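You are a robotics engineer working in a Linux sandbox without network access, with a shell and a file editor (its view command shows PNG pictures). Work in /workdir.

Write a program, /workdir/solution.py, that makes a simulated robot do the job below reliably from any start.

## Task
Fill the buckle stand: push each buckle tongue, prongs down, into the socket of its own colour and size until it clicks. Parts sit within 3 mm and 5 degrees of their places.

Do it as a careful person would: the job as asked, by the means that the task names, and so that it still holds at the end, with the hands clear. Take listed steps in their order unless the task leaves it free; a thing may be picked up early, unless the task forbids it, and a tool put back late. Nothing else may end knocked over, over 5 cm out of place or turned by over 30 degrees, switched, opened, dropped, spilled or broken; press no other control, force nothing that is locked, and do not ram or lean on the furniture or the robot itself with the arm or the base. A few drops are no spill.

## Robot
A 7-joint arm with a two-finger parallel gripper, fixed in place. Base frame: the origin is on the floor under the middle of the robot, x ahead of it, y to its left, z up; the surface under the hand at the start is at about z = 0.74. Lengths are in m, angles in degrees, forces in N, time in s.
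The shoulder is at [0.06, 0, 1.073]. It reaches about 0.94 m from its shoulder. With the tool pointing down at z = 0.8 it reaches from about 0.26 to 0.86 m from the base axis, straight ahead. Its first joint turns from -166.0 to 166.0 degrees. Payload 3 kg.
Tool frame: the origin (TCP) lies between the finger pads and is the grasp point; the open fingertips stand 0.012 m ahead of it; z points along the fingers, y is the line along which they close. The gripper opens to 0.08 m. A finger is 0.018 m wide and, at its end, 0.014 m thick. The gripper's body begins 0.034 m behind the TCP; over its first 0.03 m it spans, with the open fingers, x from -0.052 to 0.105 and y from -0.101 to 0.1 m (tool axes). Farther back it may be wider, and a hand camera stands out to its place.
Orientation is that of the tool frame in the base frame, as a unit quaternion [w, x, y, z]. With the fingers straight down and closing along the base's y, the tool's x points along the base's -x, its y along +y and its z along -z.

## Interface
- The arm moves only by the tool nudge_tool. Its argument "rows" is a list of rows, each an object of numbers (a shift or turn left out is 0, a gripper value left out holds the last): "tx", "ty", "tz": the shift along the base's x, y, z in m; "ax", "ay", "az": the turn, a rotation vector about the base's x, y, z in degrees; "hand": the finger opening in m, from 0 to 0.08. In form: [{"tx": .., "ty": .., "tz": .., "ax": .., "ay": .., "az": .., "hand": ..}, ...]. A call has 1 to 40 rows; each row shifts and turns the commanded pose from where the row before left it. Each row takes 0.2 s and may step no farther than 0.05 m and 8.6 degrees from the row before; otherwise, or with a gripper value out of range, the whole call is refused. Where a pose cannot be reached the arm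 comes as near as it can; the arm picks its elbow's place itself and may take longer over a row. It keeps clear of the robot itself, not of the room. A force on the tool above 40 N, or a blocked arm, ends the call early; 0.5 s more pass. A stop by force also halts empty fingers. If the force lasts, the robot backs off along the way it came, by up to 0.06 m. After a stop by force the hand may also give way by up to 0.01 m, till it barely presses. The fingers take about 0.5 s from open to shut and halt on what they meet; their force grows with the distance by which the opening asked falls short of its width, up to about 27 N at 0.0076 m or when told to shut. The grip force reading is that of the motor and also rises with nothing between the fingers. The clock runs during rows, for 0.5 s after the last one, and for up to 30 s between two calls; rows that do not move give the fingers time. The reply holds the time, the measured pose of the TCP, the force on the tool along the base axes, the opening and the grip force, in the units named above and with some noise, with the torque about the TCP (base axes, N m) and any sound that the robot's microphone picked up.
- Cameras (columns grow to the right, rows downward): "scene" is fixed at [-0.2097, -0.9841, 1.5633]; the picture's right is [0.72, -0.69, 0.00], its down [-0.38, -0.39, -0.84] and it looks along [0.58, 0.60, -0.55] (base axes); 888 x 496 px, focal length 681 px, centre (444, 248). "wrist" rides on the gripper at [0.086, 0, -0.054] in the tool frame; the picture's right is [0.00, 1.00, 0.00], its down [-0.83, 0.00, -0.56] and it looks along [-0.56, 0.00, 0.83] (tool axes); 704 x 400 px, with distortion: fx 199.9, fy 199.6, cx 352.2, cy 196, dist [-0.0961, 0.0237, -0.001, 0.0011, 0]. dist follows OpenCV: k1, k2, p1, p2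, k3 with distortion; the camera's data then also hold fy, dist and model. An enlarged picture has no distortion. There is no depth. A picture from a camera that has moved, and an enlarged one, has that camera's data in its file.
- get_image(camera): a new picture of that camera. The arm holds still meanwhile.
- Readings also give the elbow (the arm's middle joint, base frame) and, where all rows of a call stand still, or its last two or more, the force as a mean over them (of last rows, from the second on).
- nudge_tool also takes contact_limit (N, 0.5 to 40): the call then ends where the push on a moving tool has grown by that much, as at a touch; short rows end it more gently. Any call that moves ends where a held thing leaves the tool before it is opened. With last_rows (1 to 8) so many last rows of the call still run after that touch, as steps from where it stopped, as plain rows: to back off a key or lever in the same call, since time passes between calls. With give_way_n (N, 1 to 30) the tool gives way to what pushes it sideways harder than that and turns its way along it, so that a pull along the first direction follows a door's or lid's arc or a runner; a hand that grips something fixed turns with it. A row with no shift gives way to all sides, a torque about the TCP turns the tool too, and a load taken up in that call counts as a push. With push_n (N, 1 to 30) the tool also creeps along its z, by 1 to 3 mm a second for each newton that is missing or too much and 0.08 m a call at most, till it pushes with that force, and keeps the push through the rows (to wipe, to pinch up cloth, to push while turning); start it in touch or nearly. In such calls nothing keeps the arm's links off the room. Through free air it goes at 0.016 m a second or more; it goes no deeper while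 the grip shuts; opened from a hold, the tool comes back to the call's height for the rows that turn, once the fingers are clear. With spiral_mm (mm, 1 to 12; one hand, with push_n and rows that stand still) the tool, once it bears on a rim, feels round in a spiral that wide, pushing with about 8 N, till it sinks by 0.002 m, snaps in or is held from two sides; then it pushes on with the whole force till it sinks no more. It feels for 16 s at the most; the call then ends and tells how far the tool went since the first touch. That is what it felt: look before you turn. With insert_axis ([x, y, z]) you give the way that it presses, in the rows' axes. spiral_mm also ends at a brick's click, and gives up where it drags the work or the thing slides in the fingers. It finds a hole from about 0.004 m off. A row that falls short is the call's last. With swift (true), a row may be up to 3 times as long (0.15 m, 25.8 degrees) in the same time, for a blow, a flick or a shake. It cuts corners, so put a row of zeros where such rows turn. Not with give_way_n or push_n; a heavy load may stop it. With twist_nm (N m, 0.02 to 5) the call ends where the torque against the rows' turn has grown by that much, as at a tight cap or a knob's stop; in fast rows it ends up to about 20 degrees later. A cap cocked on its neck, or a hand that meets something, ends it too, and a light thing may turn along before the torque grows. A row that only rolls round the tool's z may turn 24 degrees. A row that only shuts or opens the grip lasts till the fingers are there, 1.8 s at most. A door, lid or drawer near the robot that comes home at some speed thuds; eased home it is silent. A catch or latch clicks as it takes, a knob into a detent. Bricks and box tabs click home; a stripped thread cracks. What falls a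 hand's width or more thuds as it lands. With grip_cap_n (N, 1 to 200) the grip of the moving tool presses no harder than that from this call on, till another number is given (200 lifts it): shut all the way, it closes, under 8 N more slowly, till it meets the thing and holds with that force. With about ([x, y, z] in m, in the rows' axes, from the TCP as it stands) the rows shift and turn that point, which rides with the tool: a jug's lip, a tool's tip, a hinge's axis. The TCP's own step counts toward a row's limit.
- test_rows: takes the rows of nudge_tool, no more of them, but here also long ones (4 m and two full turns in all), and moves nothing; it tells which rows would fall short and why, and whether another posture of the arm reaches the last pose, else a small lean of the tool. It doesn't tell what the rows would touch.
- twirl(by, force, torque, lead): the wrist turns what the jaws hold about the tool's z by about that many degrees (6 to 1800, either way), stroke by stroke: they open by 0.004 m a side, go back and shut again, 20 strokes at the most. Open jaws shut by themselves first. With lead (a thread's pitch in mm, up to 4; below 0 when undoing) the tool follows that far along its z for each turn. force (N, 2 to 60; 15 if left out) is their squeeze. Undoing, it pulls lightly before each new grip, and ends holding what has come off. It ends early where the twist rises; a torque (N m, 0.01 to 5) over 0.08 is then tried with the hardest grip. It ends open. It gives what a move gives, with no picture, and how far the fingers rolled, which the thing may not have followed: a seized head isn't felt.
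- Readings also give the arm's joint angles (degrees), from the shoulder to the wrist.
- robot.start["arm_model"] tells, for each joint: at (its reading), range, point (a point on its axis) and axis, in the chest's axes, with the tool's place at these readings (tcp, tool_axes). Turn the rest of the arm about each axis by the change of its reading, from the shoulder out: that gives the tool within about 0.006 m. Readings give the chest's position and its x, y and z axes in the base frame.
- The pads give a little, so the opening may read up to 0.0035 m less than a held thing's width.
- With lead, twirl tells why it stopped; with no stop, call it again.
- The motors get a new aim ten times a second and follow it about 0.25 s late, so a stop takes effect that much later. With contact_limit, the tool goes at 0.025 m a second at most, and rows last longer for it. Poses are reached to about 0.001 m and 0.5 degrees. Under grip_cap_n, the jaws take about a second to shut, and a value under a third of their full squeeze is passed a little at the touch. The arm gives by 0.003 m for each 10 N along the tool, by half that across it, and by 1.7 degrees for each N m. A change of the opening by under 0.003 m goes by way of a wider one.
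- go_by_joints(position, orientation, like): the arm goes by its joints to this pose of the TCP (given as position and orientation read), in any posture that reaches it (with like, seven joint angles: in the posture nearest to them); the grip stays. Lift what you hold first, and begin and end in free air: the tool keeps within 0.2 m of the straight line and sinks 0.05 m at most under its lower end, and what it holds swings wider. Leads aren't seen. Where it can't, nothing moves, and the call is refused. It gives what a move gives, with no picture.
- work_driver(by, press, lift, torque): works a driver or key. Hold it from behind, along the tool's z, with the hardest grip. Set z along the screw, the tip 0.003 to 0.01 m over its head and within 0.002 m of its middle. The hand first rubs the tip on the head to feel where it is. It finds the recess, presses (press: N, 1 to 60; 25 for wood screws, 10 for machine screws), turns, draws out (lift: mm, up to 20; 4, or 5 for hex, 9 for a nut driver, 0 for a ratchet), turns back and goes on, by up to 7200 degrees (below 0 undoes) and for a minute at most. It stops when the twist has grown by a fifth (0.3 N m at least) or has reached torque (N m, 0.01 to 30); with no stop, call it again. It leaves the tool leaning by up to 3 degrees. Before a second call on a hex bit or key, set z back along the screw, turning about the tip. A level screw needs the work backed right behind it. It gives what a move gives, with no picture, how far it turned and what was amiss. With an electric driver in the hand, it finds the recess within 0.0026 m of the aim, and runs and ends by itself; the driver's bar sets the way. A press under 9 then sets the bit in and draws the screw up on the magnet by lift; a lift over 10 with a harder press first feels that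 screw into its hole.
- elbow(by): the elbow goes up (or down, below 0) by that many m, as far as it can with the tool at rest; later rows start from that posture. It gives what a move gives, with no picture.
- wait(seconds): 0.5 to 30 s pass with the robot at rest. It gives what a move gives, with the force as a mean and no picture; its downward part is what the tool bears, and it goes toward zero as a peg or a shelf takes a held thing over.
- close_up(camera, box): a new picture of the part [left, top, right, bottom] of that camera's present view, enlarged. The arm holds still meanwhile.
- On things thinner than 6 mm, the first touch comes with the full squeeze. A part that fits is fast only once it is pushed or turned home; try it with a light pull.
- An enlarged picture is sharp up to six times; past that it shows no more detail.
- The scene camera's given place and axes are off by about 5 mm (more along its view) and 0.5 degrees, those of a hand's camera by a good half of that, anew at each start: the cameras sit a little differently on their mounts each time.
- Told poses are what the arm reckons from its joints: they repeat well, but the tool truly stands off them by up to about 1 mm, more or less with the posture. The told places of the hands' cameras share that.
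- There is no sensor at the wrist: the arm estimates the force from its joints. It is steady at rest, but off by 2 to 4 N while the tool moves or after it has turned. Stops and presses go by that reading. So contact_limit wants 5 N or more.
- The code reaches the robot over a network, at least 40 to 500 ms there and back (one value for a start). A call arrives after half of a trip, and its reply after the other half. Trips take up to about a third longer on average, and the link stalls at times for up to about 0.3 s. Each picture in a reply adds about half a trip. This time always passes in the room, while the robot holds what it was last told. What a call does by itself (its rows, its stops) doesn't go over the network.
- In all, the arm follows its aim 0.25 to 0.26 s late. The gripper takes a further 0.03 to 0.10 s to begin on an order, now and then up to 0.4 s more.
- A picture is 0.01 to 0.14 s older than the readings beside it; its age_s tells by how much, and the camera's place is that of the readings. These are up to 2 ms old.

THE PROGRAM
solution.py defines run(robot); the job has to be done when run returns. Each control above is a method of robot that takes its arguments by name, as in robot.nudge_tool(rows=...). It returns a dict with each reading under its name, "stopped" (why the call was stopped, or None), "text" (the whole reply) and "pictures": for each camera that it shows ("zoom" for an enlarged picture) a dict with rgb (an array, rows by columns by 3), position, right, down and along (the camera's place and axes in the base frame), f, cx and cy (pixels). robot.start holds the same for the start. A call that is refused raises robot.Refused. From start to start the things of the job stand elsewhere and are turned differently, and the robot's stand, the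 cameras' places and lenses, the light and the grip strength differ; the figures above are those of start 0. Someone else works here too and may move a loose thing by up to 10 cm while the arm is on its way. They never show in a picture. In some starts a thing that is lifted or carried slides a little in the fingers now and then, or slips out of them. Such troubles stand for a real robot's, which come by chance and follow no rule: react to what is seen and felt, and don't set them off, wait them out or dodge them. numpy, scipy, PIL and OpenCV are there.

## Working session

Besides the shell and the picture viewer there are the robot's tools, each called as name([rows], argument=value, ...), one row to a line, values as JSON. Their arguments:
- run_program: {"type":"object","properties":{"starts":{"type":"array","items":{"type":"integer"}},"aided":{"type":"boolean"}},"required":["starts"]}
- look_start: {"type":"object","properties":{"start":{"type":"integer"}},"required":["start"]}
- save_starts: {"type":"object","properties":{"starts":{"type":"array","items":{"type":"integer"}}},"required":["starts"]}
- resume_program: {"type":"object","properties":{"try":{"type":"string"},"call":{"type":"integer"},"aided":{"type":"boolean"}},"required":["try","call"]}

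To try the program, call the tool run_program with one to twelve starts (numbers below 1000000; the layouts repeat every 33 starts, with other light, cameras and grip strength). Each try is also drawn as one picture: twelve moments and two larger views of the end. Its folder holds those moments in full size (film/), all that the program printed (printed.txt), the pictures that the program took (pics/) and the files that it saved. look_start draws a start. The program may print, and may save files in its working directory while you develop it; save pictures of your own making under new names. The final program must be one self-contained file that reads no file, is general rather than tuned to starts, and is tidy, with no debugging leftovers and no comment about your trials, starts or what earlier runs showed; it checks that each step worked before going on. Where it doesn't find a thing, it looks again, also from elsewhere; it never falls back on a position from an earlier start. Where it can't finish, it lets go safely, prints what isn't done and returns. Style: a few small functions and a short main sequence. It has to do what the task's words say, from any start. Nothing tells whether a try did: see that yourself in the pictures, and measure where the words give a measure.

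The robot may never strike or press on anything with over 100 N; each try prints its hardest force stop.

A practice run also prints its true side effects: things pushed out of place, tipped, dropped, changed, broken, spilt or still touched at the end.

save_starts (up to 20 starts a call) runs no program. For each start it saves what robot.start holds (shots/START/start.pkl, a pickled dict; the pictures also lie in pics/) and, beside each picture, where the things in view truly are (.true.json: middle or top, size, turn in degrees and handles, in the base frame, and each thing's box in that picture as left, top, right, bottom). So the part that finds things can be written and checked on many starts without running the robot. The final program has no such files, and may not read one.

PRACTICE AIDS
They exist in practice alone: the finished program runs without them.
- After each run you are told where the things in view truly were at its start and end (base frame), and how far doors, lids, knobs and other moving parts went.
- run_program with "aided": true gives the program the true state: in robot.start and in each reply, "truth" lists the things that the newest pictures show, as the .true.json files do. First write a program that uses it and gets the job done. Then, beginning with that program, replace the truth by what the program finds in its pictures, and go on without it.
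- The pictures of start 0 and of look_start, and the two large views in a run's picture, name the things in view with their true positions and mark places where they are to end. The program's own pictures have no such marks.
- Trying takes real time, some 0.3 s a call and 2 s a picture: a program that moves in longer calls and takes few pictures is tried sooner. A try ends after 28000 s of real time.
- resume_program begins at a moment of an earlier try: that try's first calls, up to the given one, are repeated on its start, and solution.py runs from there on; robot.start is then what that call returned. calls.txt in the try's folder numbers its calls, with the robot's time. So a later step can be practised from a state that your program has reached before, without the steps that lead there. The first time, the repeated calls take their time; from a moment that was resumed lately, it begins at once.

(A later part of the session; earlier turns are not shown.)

```bash
cd /workdir; ls runs/006_start4; grep -v ' None None' runs/006_start4/printed.txt | cut -c1-300; cut -c1-200 runs/006_start4/printed.txt | head -34;  cat > dev/mont.py <<'E'
import sys,pickle,cv2,numpy as np
def mont(ims,cols,path,scale=1):
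    h=max(i.shape[0] for i in ims);w=max(i.shape[1] for i in ims)
    ims=[cv2.copyMakeBorder(i,0,h-i.shape[0],0,w-i.shape[1],0) for i in ims]
    while len(ims)%cols: ims.append(np.zeros_like(ims[0]))
    m=np.vstack([np.hstack(ims[i:i+cols]) for i in range(0,len(ims),cols)])
    if scale!=1: m=cv2.resize(m,None,fx=scale,fy=scale,interpolation=cv2.INTER_AREA)
    cv2.imwrite(path,m)
if __name__=='__main__':
    S=pickle.load(open(sys.argv[1],'rb'))
    idx=eval(sys.argv[2]); ims=[]
    for i in idx:
        im=S[i]['pic']['rgb'][...,::-1].copy(); cv2.putText(im,f"{i} {S[i]['tag']} f{S[i]['pic']['f']:.0f}",(5,20),0,0.6,(0,255,255),2); ims.append(im)
    mont(ims,int(sys.argv[3]),'/workdir/dev/t.png',float(sys.argv[4]) if len(sys.argv)>4 else 1)
E
python3 dev/mont.py runs/006_start4/shots.pkl "[0,1,3,5,6,8,10,11,12]" 3 0.9
```

```text
calls.txt
film
film.png
pics
printed.txt
shots.pkl
solution.py
move [ 0.4592 -0.3953  0.82  ] err [-0.1173  0.2064 -0.1   ] [0.19 0.17 0.07] F [0.0, 0.6, 0.8] gap 0.08 0.2 [-23.3, 28.0, -20.4, 123.7, 18.5, 31.4, -86.7] None None
move [ 0.3805 -0.4389  0.82  ] err [-0.5015  0.1392  0.4   ] [ 0.17 -0.19 -0.04] F [-0.7, -0.3, 0.0] gap 0.08 0.0 [-31.2, 25.8, -21.3, 127.7, 19.2, 29.4, -96.4] None None
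move [ 0.4204 -0.3253  0.82  ] err [ 0.5675  0.5368 -0.5   ] [-0.53  0.22 -0.04] F [-0.2, -0.7, -1.0] gap 0.08 0.0 [-18.9, 19.0, -20.7, 139.6, 15.7, 23.2, -82.0] None None
move [ 0.3846 -0.441   0.82  ] err [ 0.4743 -0.6492  0.4   ] [0.22 0.26 0.33] F [0.8, 2.1, -1.5] gap 0.08 0.0 [-44.0, 24.8, -9.1, 127.0, 7.8, 29.0, -158.5] None None
move [ 0.3675 -0.4073  0.82  ] err [ 0.7835 -0.4371  0.7   ] [-0.31 -0.08 -0.34] F [-1.0, -2.3, 0.6] gap 0.08 0.1 [-11.2, 26.5, -38.2, 133.3, 33.8, 29.3, -15.2] None None
move [ 0.3683 -0.4077  0.9   ] err [-0.7  0.6 -0.7] [-0.1   0.06  0.26] F [0.1, -2.1, 0.8] gap 0.08 0.0 [-2.0, 14.6, -49.9, 135.0, 18.5, 36.6, -4.8] None None
move [ 0.6569 -0.412   0.9   ] err [ 0.7524 -0.1014  1.2   ] [0.11 0.35 0.06] F [-0.4, -1.8, 0.1] gap 0.08 0.0 [-16.0, 45.2, -24.9, 80.7, 20.3, 58.9, -47.2] None None
move [ 0.6569 -0.412   0.82  ] err [-0.1476 -0.7014  0.1   ] [ 0.   -0.23 -0.05] F [-0.5, -0.2, 0.6] gap 0.08 0.1 [-16.7, 52.4, -23.5, 80.9, 23.9, 51.5, -48.9] None None
move [ 0.567  -0.4151  0.82  ] err [-0.6024  0.0396 -0.5   ] [-0.23 -0.   -0.05] F [-1.3, 0.2, 0.4] gap 0.08 0.1 [-16.8, 41.3, -24.5, 101.9, 24.0, 41.9, -55.8] None None
move [ 0.6542 -0.332   0.82  ] err [ 0.0443  0.2474 -0.5   ] [ 0.11  0.35 -0.28] F [0.3, 1.0, -0.9] gap 0.08 0.1 [-8.2, 45.2, -24.3, 94.6, 24.0, 45.8, -44.9] None None
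move [ 0.5698 -0.4188  0.82  ] err [0.6361 0.4042 0.8   ] [0.03 0.16 0.43] F [-0.6, -0.7, 0.2] gap 0.08 0.1 [-28.9, 39.3, -11.3, 101.1, 10.9, 40.8, -118.4] None None
move [ 0.5698 -0.381   0.82  ] err [-0.4134 -0.4793  0.6   ] [-0.24  0.08 -0.38] F [-0.7, -2.5, 2.1] gap 0.08 0.0 [1.1, 45.1, -41.1, 105.2, 40.4, 45.2, 26.9] None None
move [ 0.5694 -0.3815  0.9   ] err [0.6 0.2 1. ] [-0.16 -0.16  0.32] F [0.6, -0.8, 1.2] gap 0.08 0.1 [5.0, 37.1, -46.6, 106.0, 33.6, 51.5, 30.4] None None
move [ 0.5229 -0.0465  0.9   ] err [ 0.0588  0.8466 -1.    ] [-0.36  0.2   0.06] F [-1.7, -0.2, 0.3] gap 0.08 0.0 [30.3, 4.0, -35.5, 143.9, 3.6, 33.1, -17.1] None None
move [ 0.5229 -0.0465  0.85  ] err [ 0.4588 -0.0534 -0.1   ] [0.23 0.02 0.06] F [-0.8, 0.4, 0.2] gap 0.08 0.0 [27.3, 12.5, -31.0, 143.7, 15.1, 26.4, -25.7] None None
move [ 0.434  -0.0606  0.85  ] err [-0.5492  0.6257 -0.8   ] [ 0.13 -0.22  0.06] F [0.0, 0.3, -0.2] gap 0.08 0.0 [27.5, -0.1, -36.7, 160.3, 0.3, 19.7, -18.5] None None
move [0.5104 0.0325 0.85  ] err [0.1736 0.0316 0.6   ] [-0.26  0.32 -0.17] F [0.9, 0.3, 0.6] gap 0.08 0.0 [37.4, 10.5, -31.3, 146.3, 12.0, 25.6, -13.3] None None
move [0.5106 0.0325 0.9   ] err [ 0.1 -0.9  0.1] [ 0.01 -0.11  0.11] F [-0.8, -0.9, -0.7] gap 0.08 0.0 [38.7, 1.4, -34.5, 146.4, 1.1, 32.7, -5.6] None None
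move [0.5127 0.1615 0.9   ] err [-0.0727  0.7954  0.5   ] [-0.23  0.01 -0.16] F [-1.0, -0.1, -1.2] gap 0.08 0.1 [46.1, 5.7, -26.0, 141.0, 4.2, 34.0, 22.0] None None
move [0.5127 0.1615 0.82  ] err [-0.2727 -0.9046 -0.1   ] [ 0.    0.   -0.04] F [-0.1, -1.3, 0.1] gap 0.08 0.1 [44.6, 18.6, -22.4, 140.4, 17.9, 23.4, 11.7] None None
move [0.423  0.1693 0.82  ] err [-0.6152  0.4514  0.    ] [-0.01 -0.23 -0.04] F [-0.3, 0.1, -0.4] gap 0.08 0.1 [51.5, 9.3, -23.5, 155.6, 13.1, 16.1, 20.8] None None
move [0.5196 0.2412 0.82  ] err [ 0.9548 -0.4002 -1.1   ] [-0.1   0.23 -0.04] F [1.3, 1.1, 0.8] gap 0.08 0.1 [48.4, 22.9, -19.1, 132.5, 16.5, 26.9, 20.9] None None
move [0.4253 0.1654 0.82  ] err [-0.2095  0.6252  0.8   ] [0.23 0.28 0.09] F [0.0, 1.5, 0.7] gap 0.08 0.1 [33.4, 8.4, -7.9, 155.5, 5.5, 16.4, -44.9] None None
move [0.43   0.2029 0.82  ] err [-0.7633  0.4294  0.7   ] [ 0.15 -0.17  0.06] F [0.0, -2.0, 1.8] gap 0.08 0.0 [68.0, 13.3, -34.6, 151.2, 23.7, 19.1, 106.7] None None
move [0.4292 0.2033 0.9   ] err [ 0.1  0.4 -0.4] [-0.24  0.09 -0.  ] F [0.3, -3.5, 0.2] gap 0.08 0.0 [136.8, 10.5, -105.2, 151.5, 18.9, 32.7, 110.2] None None
move [0.6852 0.1724 0.9   ] err [-0.6634 -0.8971 -0.4   ] [0.02 0.11 0.04] F [-0.4, -0.3, 0.8] gap 0.08 0.1 [49.5, 35.4, -38.4, 103.5, 27.7, 50.9, 21.2] None None
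move [0.6852 0.1724 0.82  ] err [0.0366 0.4029 0.3   ] [-0.02 -0.11 -0.18] F [1.1, -0.6, 1.9] gap 0.08 0.0 [46.7, 43.7, -34.2, 102.7, 33.8, 44.1, 18.1] None None
move [0.6023 0.2076 0.82  ] err [-0.118  -0.5629  0.4   ] [-0.07 -0.34 -0.18] F [0.7, 0.1, 0.1] gap 0.08 0.0 [56.2, 34.4, -34.7, 119.0, 32.9, 35.9, 22.2] None None
move [0.7164 0.246  0.82  ] err [ 0.5781  0.0625 -0.5   ] [0.   0.58 0.27] F [-1.7, -0.1, 0.1] gap 0.08 0.0 [46.2, 51.2, -32.0, 87.5, 32.2, 51.2, 25.8] None None
move [0.6033 0.2031 0.82  ] err [-0.372  -0.0746  0.5   ] [ 0.24 -0.27  0.13] F [-0.1, 0.6, -2.1] gap 0.08 0.1 [42.9, 30.3, -21.7, 120.2, 20.5, 32.6, -40.6] None None
move [0.6193 0.2373 0.82  ] err [ 1.6151 -0.5972  1.2   ] [ 0.03 -0.25 -0.41] F [-1.1, -2.9, 2.4] gap 0.08 0.0 [69.2, 46.0, -48.8, 110.9, 48.4, 46.1, 106.2] None None
move [0.6209 0.2367 0.92  ] err [-0.7  1.  -1.3] [-0.   -0.    0.32] F [-1.1, -1.3, 1.7] gap 0.08 0.0 [75.5, 36.2, -57.6, 111.9, 38.4, 53.3, 111.5] None None
move [ 0.4672 -0.1054  0.92  ] err [ 0.2688 -0.9434  1.    ] [-0.11  0.01 -0.06] F [-0.4, 0.3, -0.6] gap 0.08 0.0 [57.4, -21.6, -75.5, 150.0, -33.3, 40.7, 18.4] None None
move [0.5552 0.0073 0.8587] err [ 0.2849  0.4337 -0.2703] [-0.14  0.25  0.  ] F [1.1, 1.0, 0.6] gap 0.08 0.2 [127.9, -19.3, -135.8, 142.0, -73.8, 13.0, 68.2] None None
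```

View /workdir/dev/t.png

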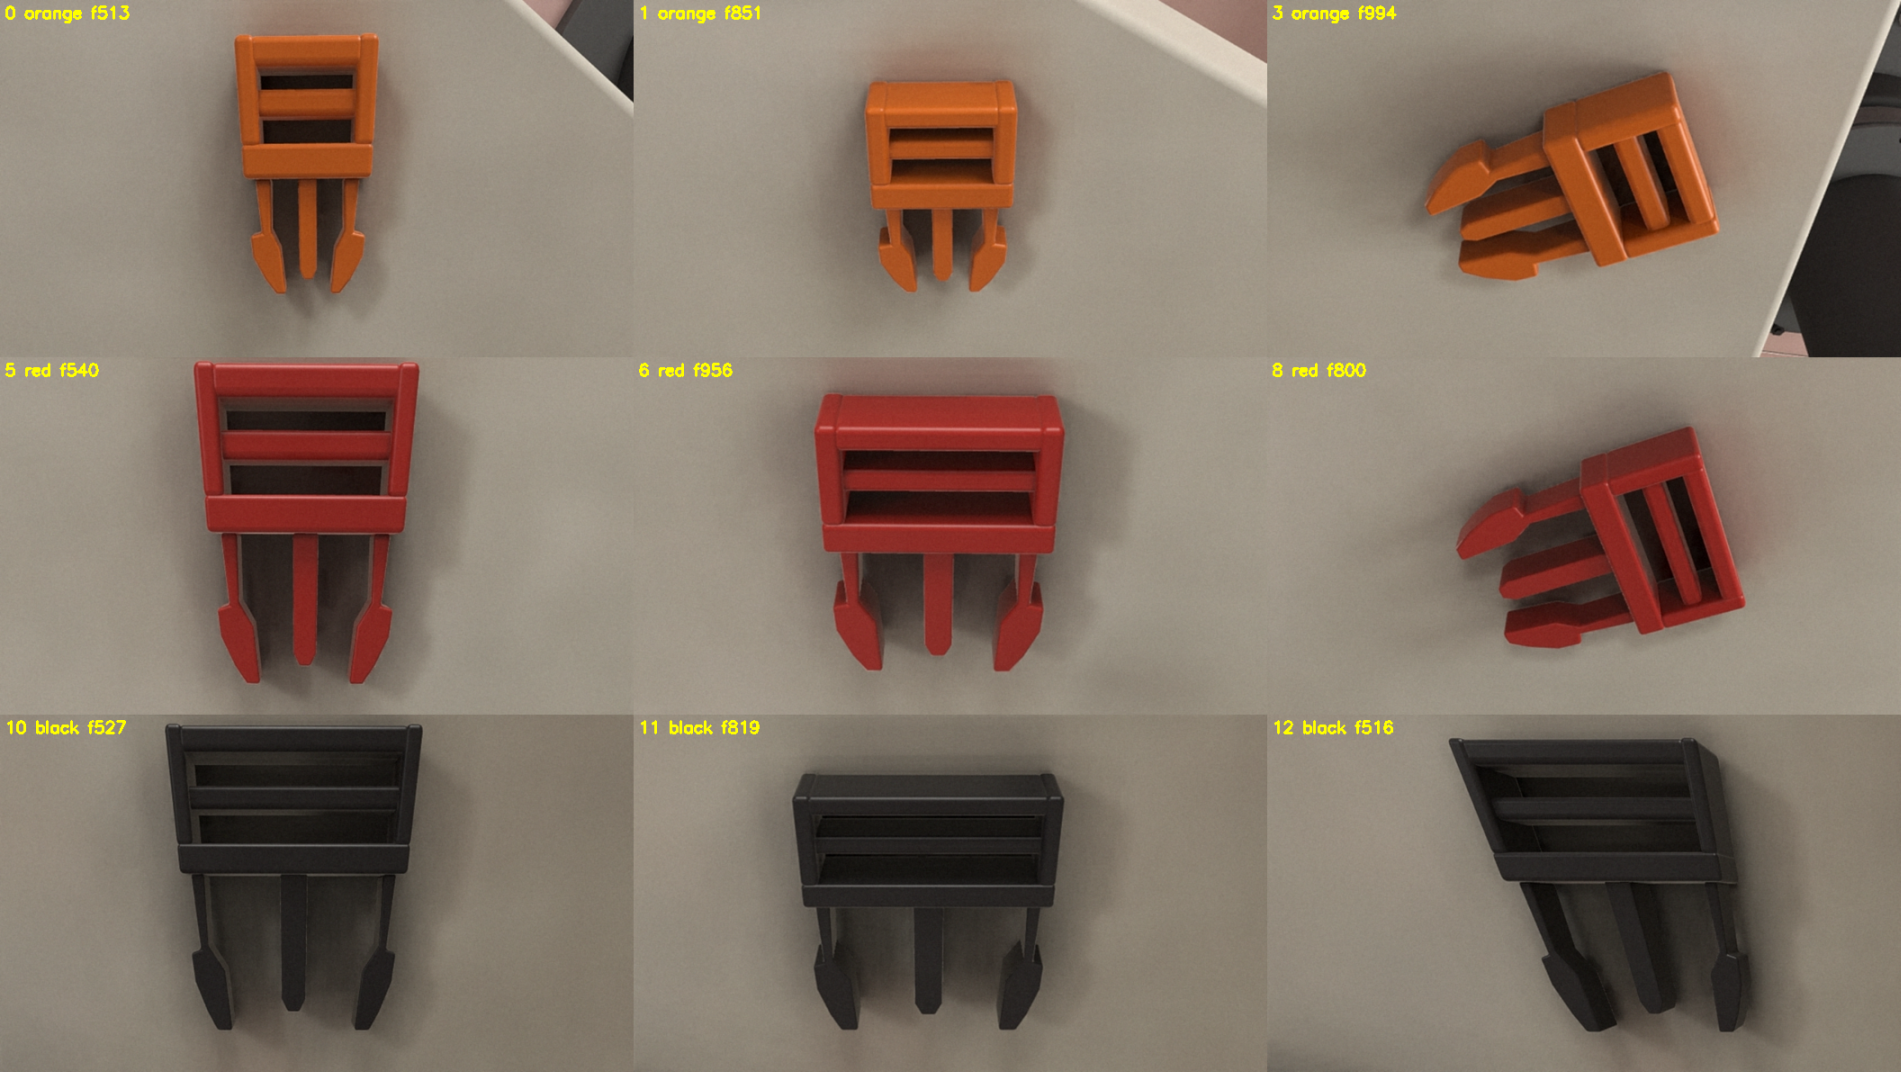

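```bash
cd /workdir; python3 dev/mont.py runs/006_start4/shots.pkl "[23,25,27,28,30,32,33,35,37]" 3 0.9; cp dev/t.png dev/t2.png;  python3 dev/mont.py runs/006_start4/shots.pkl "[4,9,17,38]" 2 1
```

```text
(no output)
```

View /workdir/dev/t2.png

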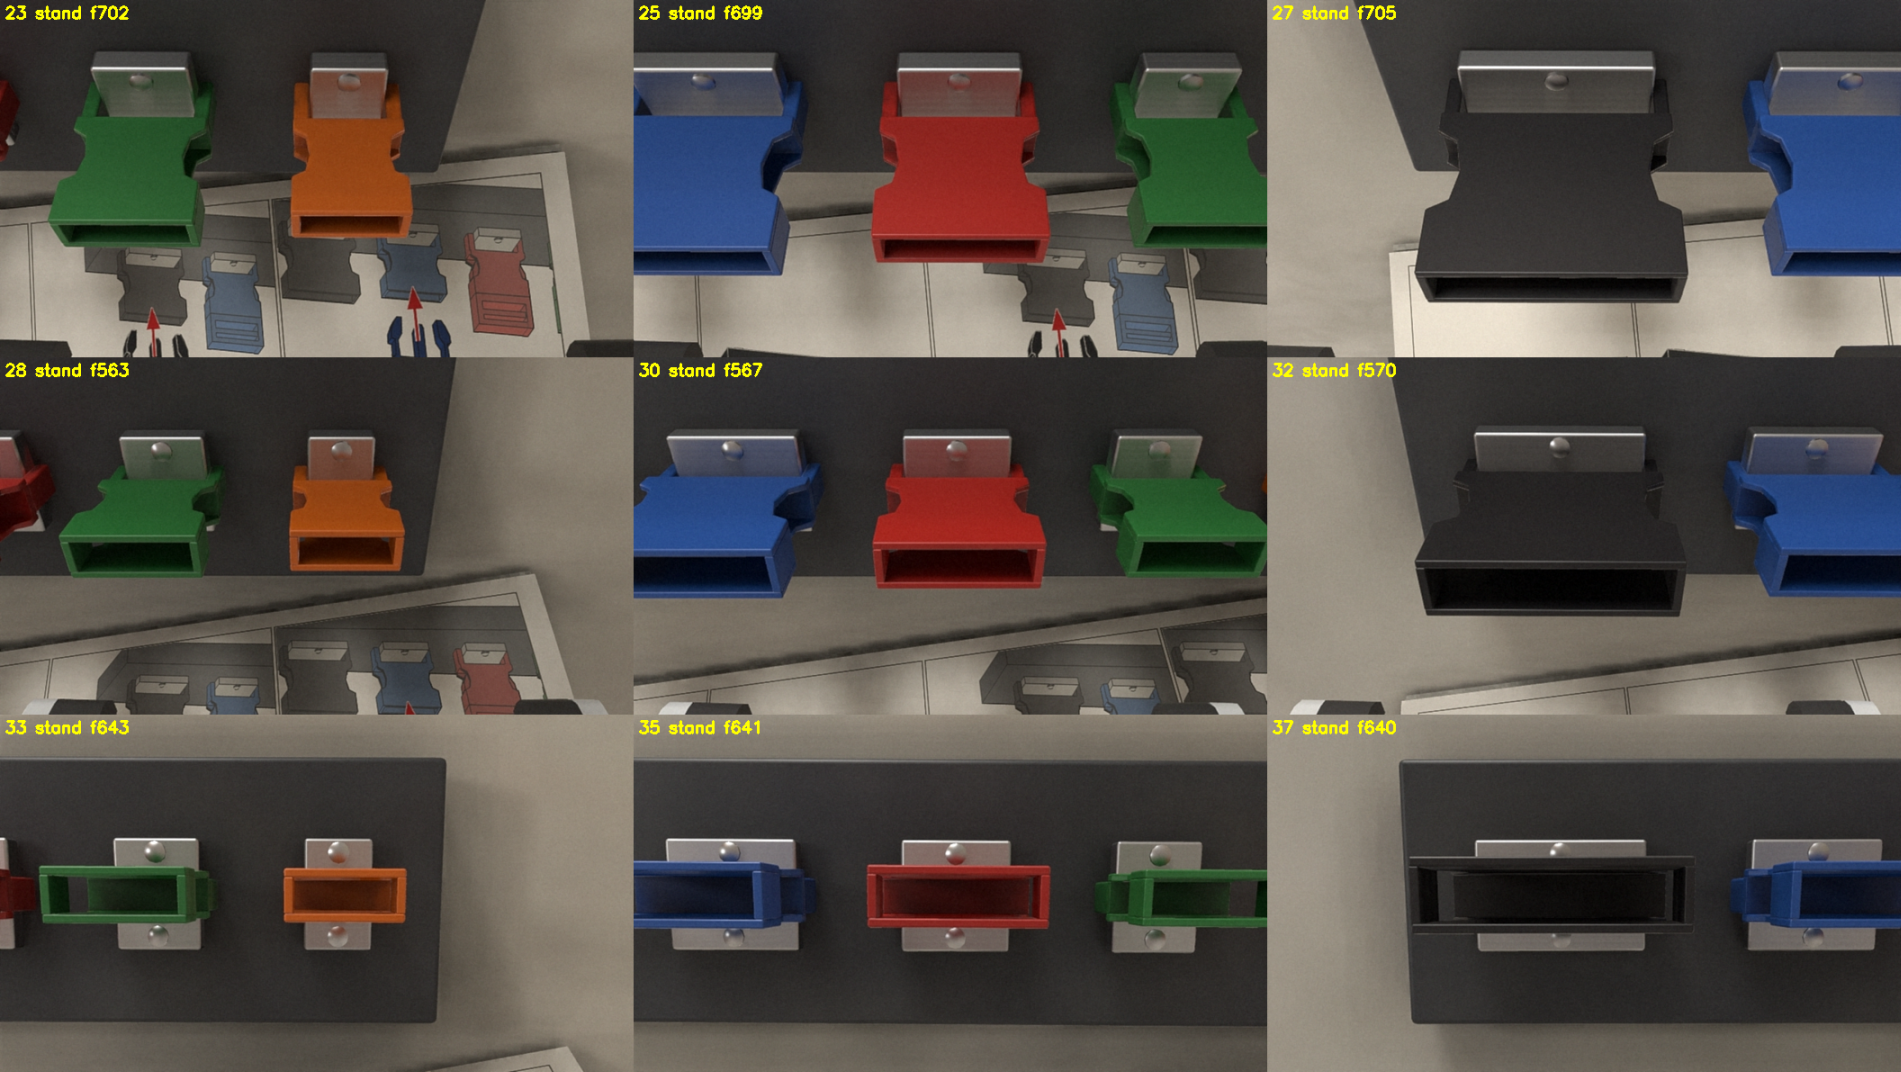

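View /workdir/dev/t.png

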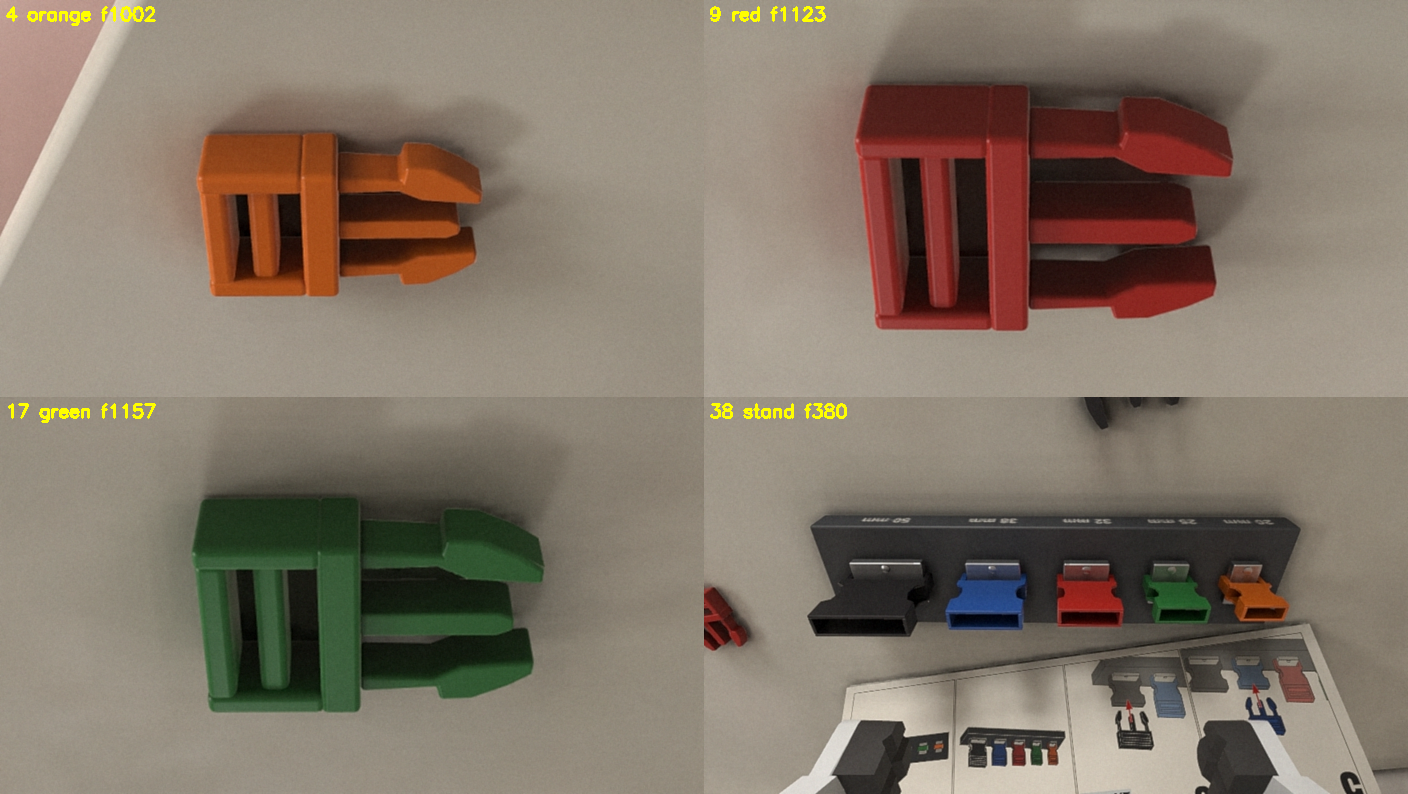

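```bash
cd /workdir; cat > dev/plotlay.py <<'E'
import json,numpy as np,cv2
S=1600
im=np.full((800,1700,3),255,np.uint8)
def P(v,u): return (int(850-v*S),int(450-u*S))
col=dict(orange=(0,128,255),green=(0,160,0),red=(0,0,220),blue=(255,0,0),black=(0,0,0))
cv2.rectangle(im,P(.165,.04),P(-.165,-.04),(80,80,80),2)
for i in range(33):
    t={x['name'].split()[0]:x for f in('scene','wrist') for x in json.load(open(f'shots/{i}/pics/000_{f}.true.json'))['things']}
    c=np.array(t['buckle']['centre'][:2]); yaw=np.radians(t['buckle']['yaw']+90)
    if np.cos(yaw-np.arctan2(c[1],c[0]))<0: yaw+=np.pi
    u=np.array([np.cos(yaw),np.sin(yaw)]);v=np.array([-u[1],u[0]])
    for k,x in t.items():
        p=np.array(x['centre'][:2])-c; a=np.radians(x['yaw']+90); d=np.array([np.cos(a),np.sin(a)])
        if k in col:
            cv2.arrowedLine(im,P((p-d*.025)@v,(p-d*.025)@u),P((p+d*.025)@v,(p+d*.025)@u),col[k],2); cv2.putText(im,str(i),P((p-d*.03)@v,(p-d*.03)@u),0,.4,col[k])
        if k=='leaflet':
            n=np.array([-d[1],d[0]]); a=p-d*.0965+n*.21;b=p-d*.0965-n*.21
            cv2.line(im,P(a@v,a@u),P(b@v,b@u),(150,150,150),2)
cv2.imwrite('dev/t.png',im)
E
python3 dev/plotlay.py
cat > dev/ortho.py <<'E'
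import pickle,cv2,numpy as np,sys
sys.path.insert(0,'dev')
from mont import mont
S=pickle.load(open('runs/006_start4/shots.pkl','rb'))
T={t['name'].split()[0]:t for t in S[38]['truth']+S[0]['truth']+S[13]['truth']+S[20]['truth']+S[5]['truth']}
def rect(pic,o,ex,ey,w,h,s):
    X,Y=np.meshgrid((np.arange(int(w*s))-w*s/2)/s/1000,(np.arange(int(h*s))-h*s/2)/s/1000)
    P=o+X[...,None]*ex+Y[...,None]*ey-pic['position']
    z=P@pic['along']
    im=cv2.remap(pic['rgb'][...,::-1],(pic['cx']+pic['f']*(P@pic['right'])/z).astype('f4'),(pic['cy']+pic['f']*(P@pic['down'])/z).astype('f4'),cv2.INTER_CUBIC)
    im=np.clip(im.astype(float)*1.4,0,255).astype('u1')
    for k in range(-50,51,5):
        x=int(w*s/2+k*s);y=int(h*s/2+k*s)
        im2=im.copy();cv2.line(im2,(x,0),(x,9999),(255,255,0),1);cv2.line(im2,(0,y),(9999,y),(255,255,0),1); im=cv2.addWeighted(im,.75,im2,.25,0)
        cv2.putText(im,str(k),(x,12),0,.4,(0,255,255));cv2.putText(im,str(k),(0,y),0,.4,(0,255,255))
    return im
ims=[]
for i,n in [(0,'orange'),(5,'red'),(10,'black')]:
    t=T[n];a=np.radians(t['yaw']+90);u=np.array([np.cos(a),np.sin(a),0]);v=np.array([u[1],-u[0],0])
    c=np.array(t['centre']);c[2]=0.74+t['size'][1]-0.001
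    ims.append(rect(S[i]['pic'],c,v,-u,70,80,9))
t=T['buckle'];a=np.radians(t['yaw']+90);u=np.array([np.cos(a),np.sin(a),0]);v=np.array([u[1],-u[0],0])
for i,k,th in [(23,-.125,.006),(25,-.02,.007),(27,.11,.008)]:
    c=np.array(t['centre'])+v*k-u*th;c[2]=0.79
    ims.append(rect(S[i]['pic'],c,v,np.array([0,0,-1.]),70,80,9))
mont(ims,3,'dev/t2.png')
E
python3 dev/ortho.py
```

```text
(no output)
```

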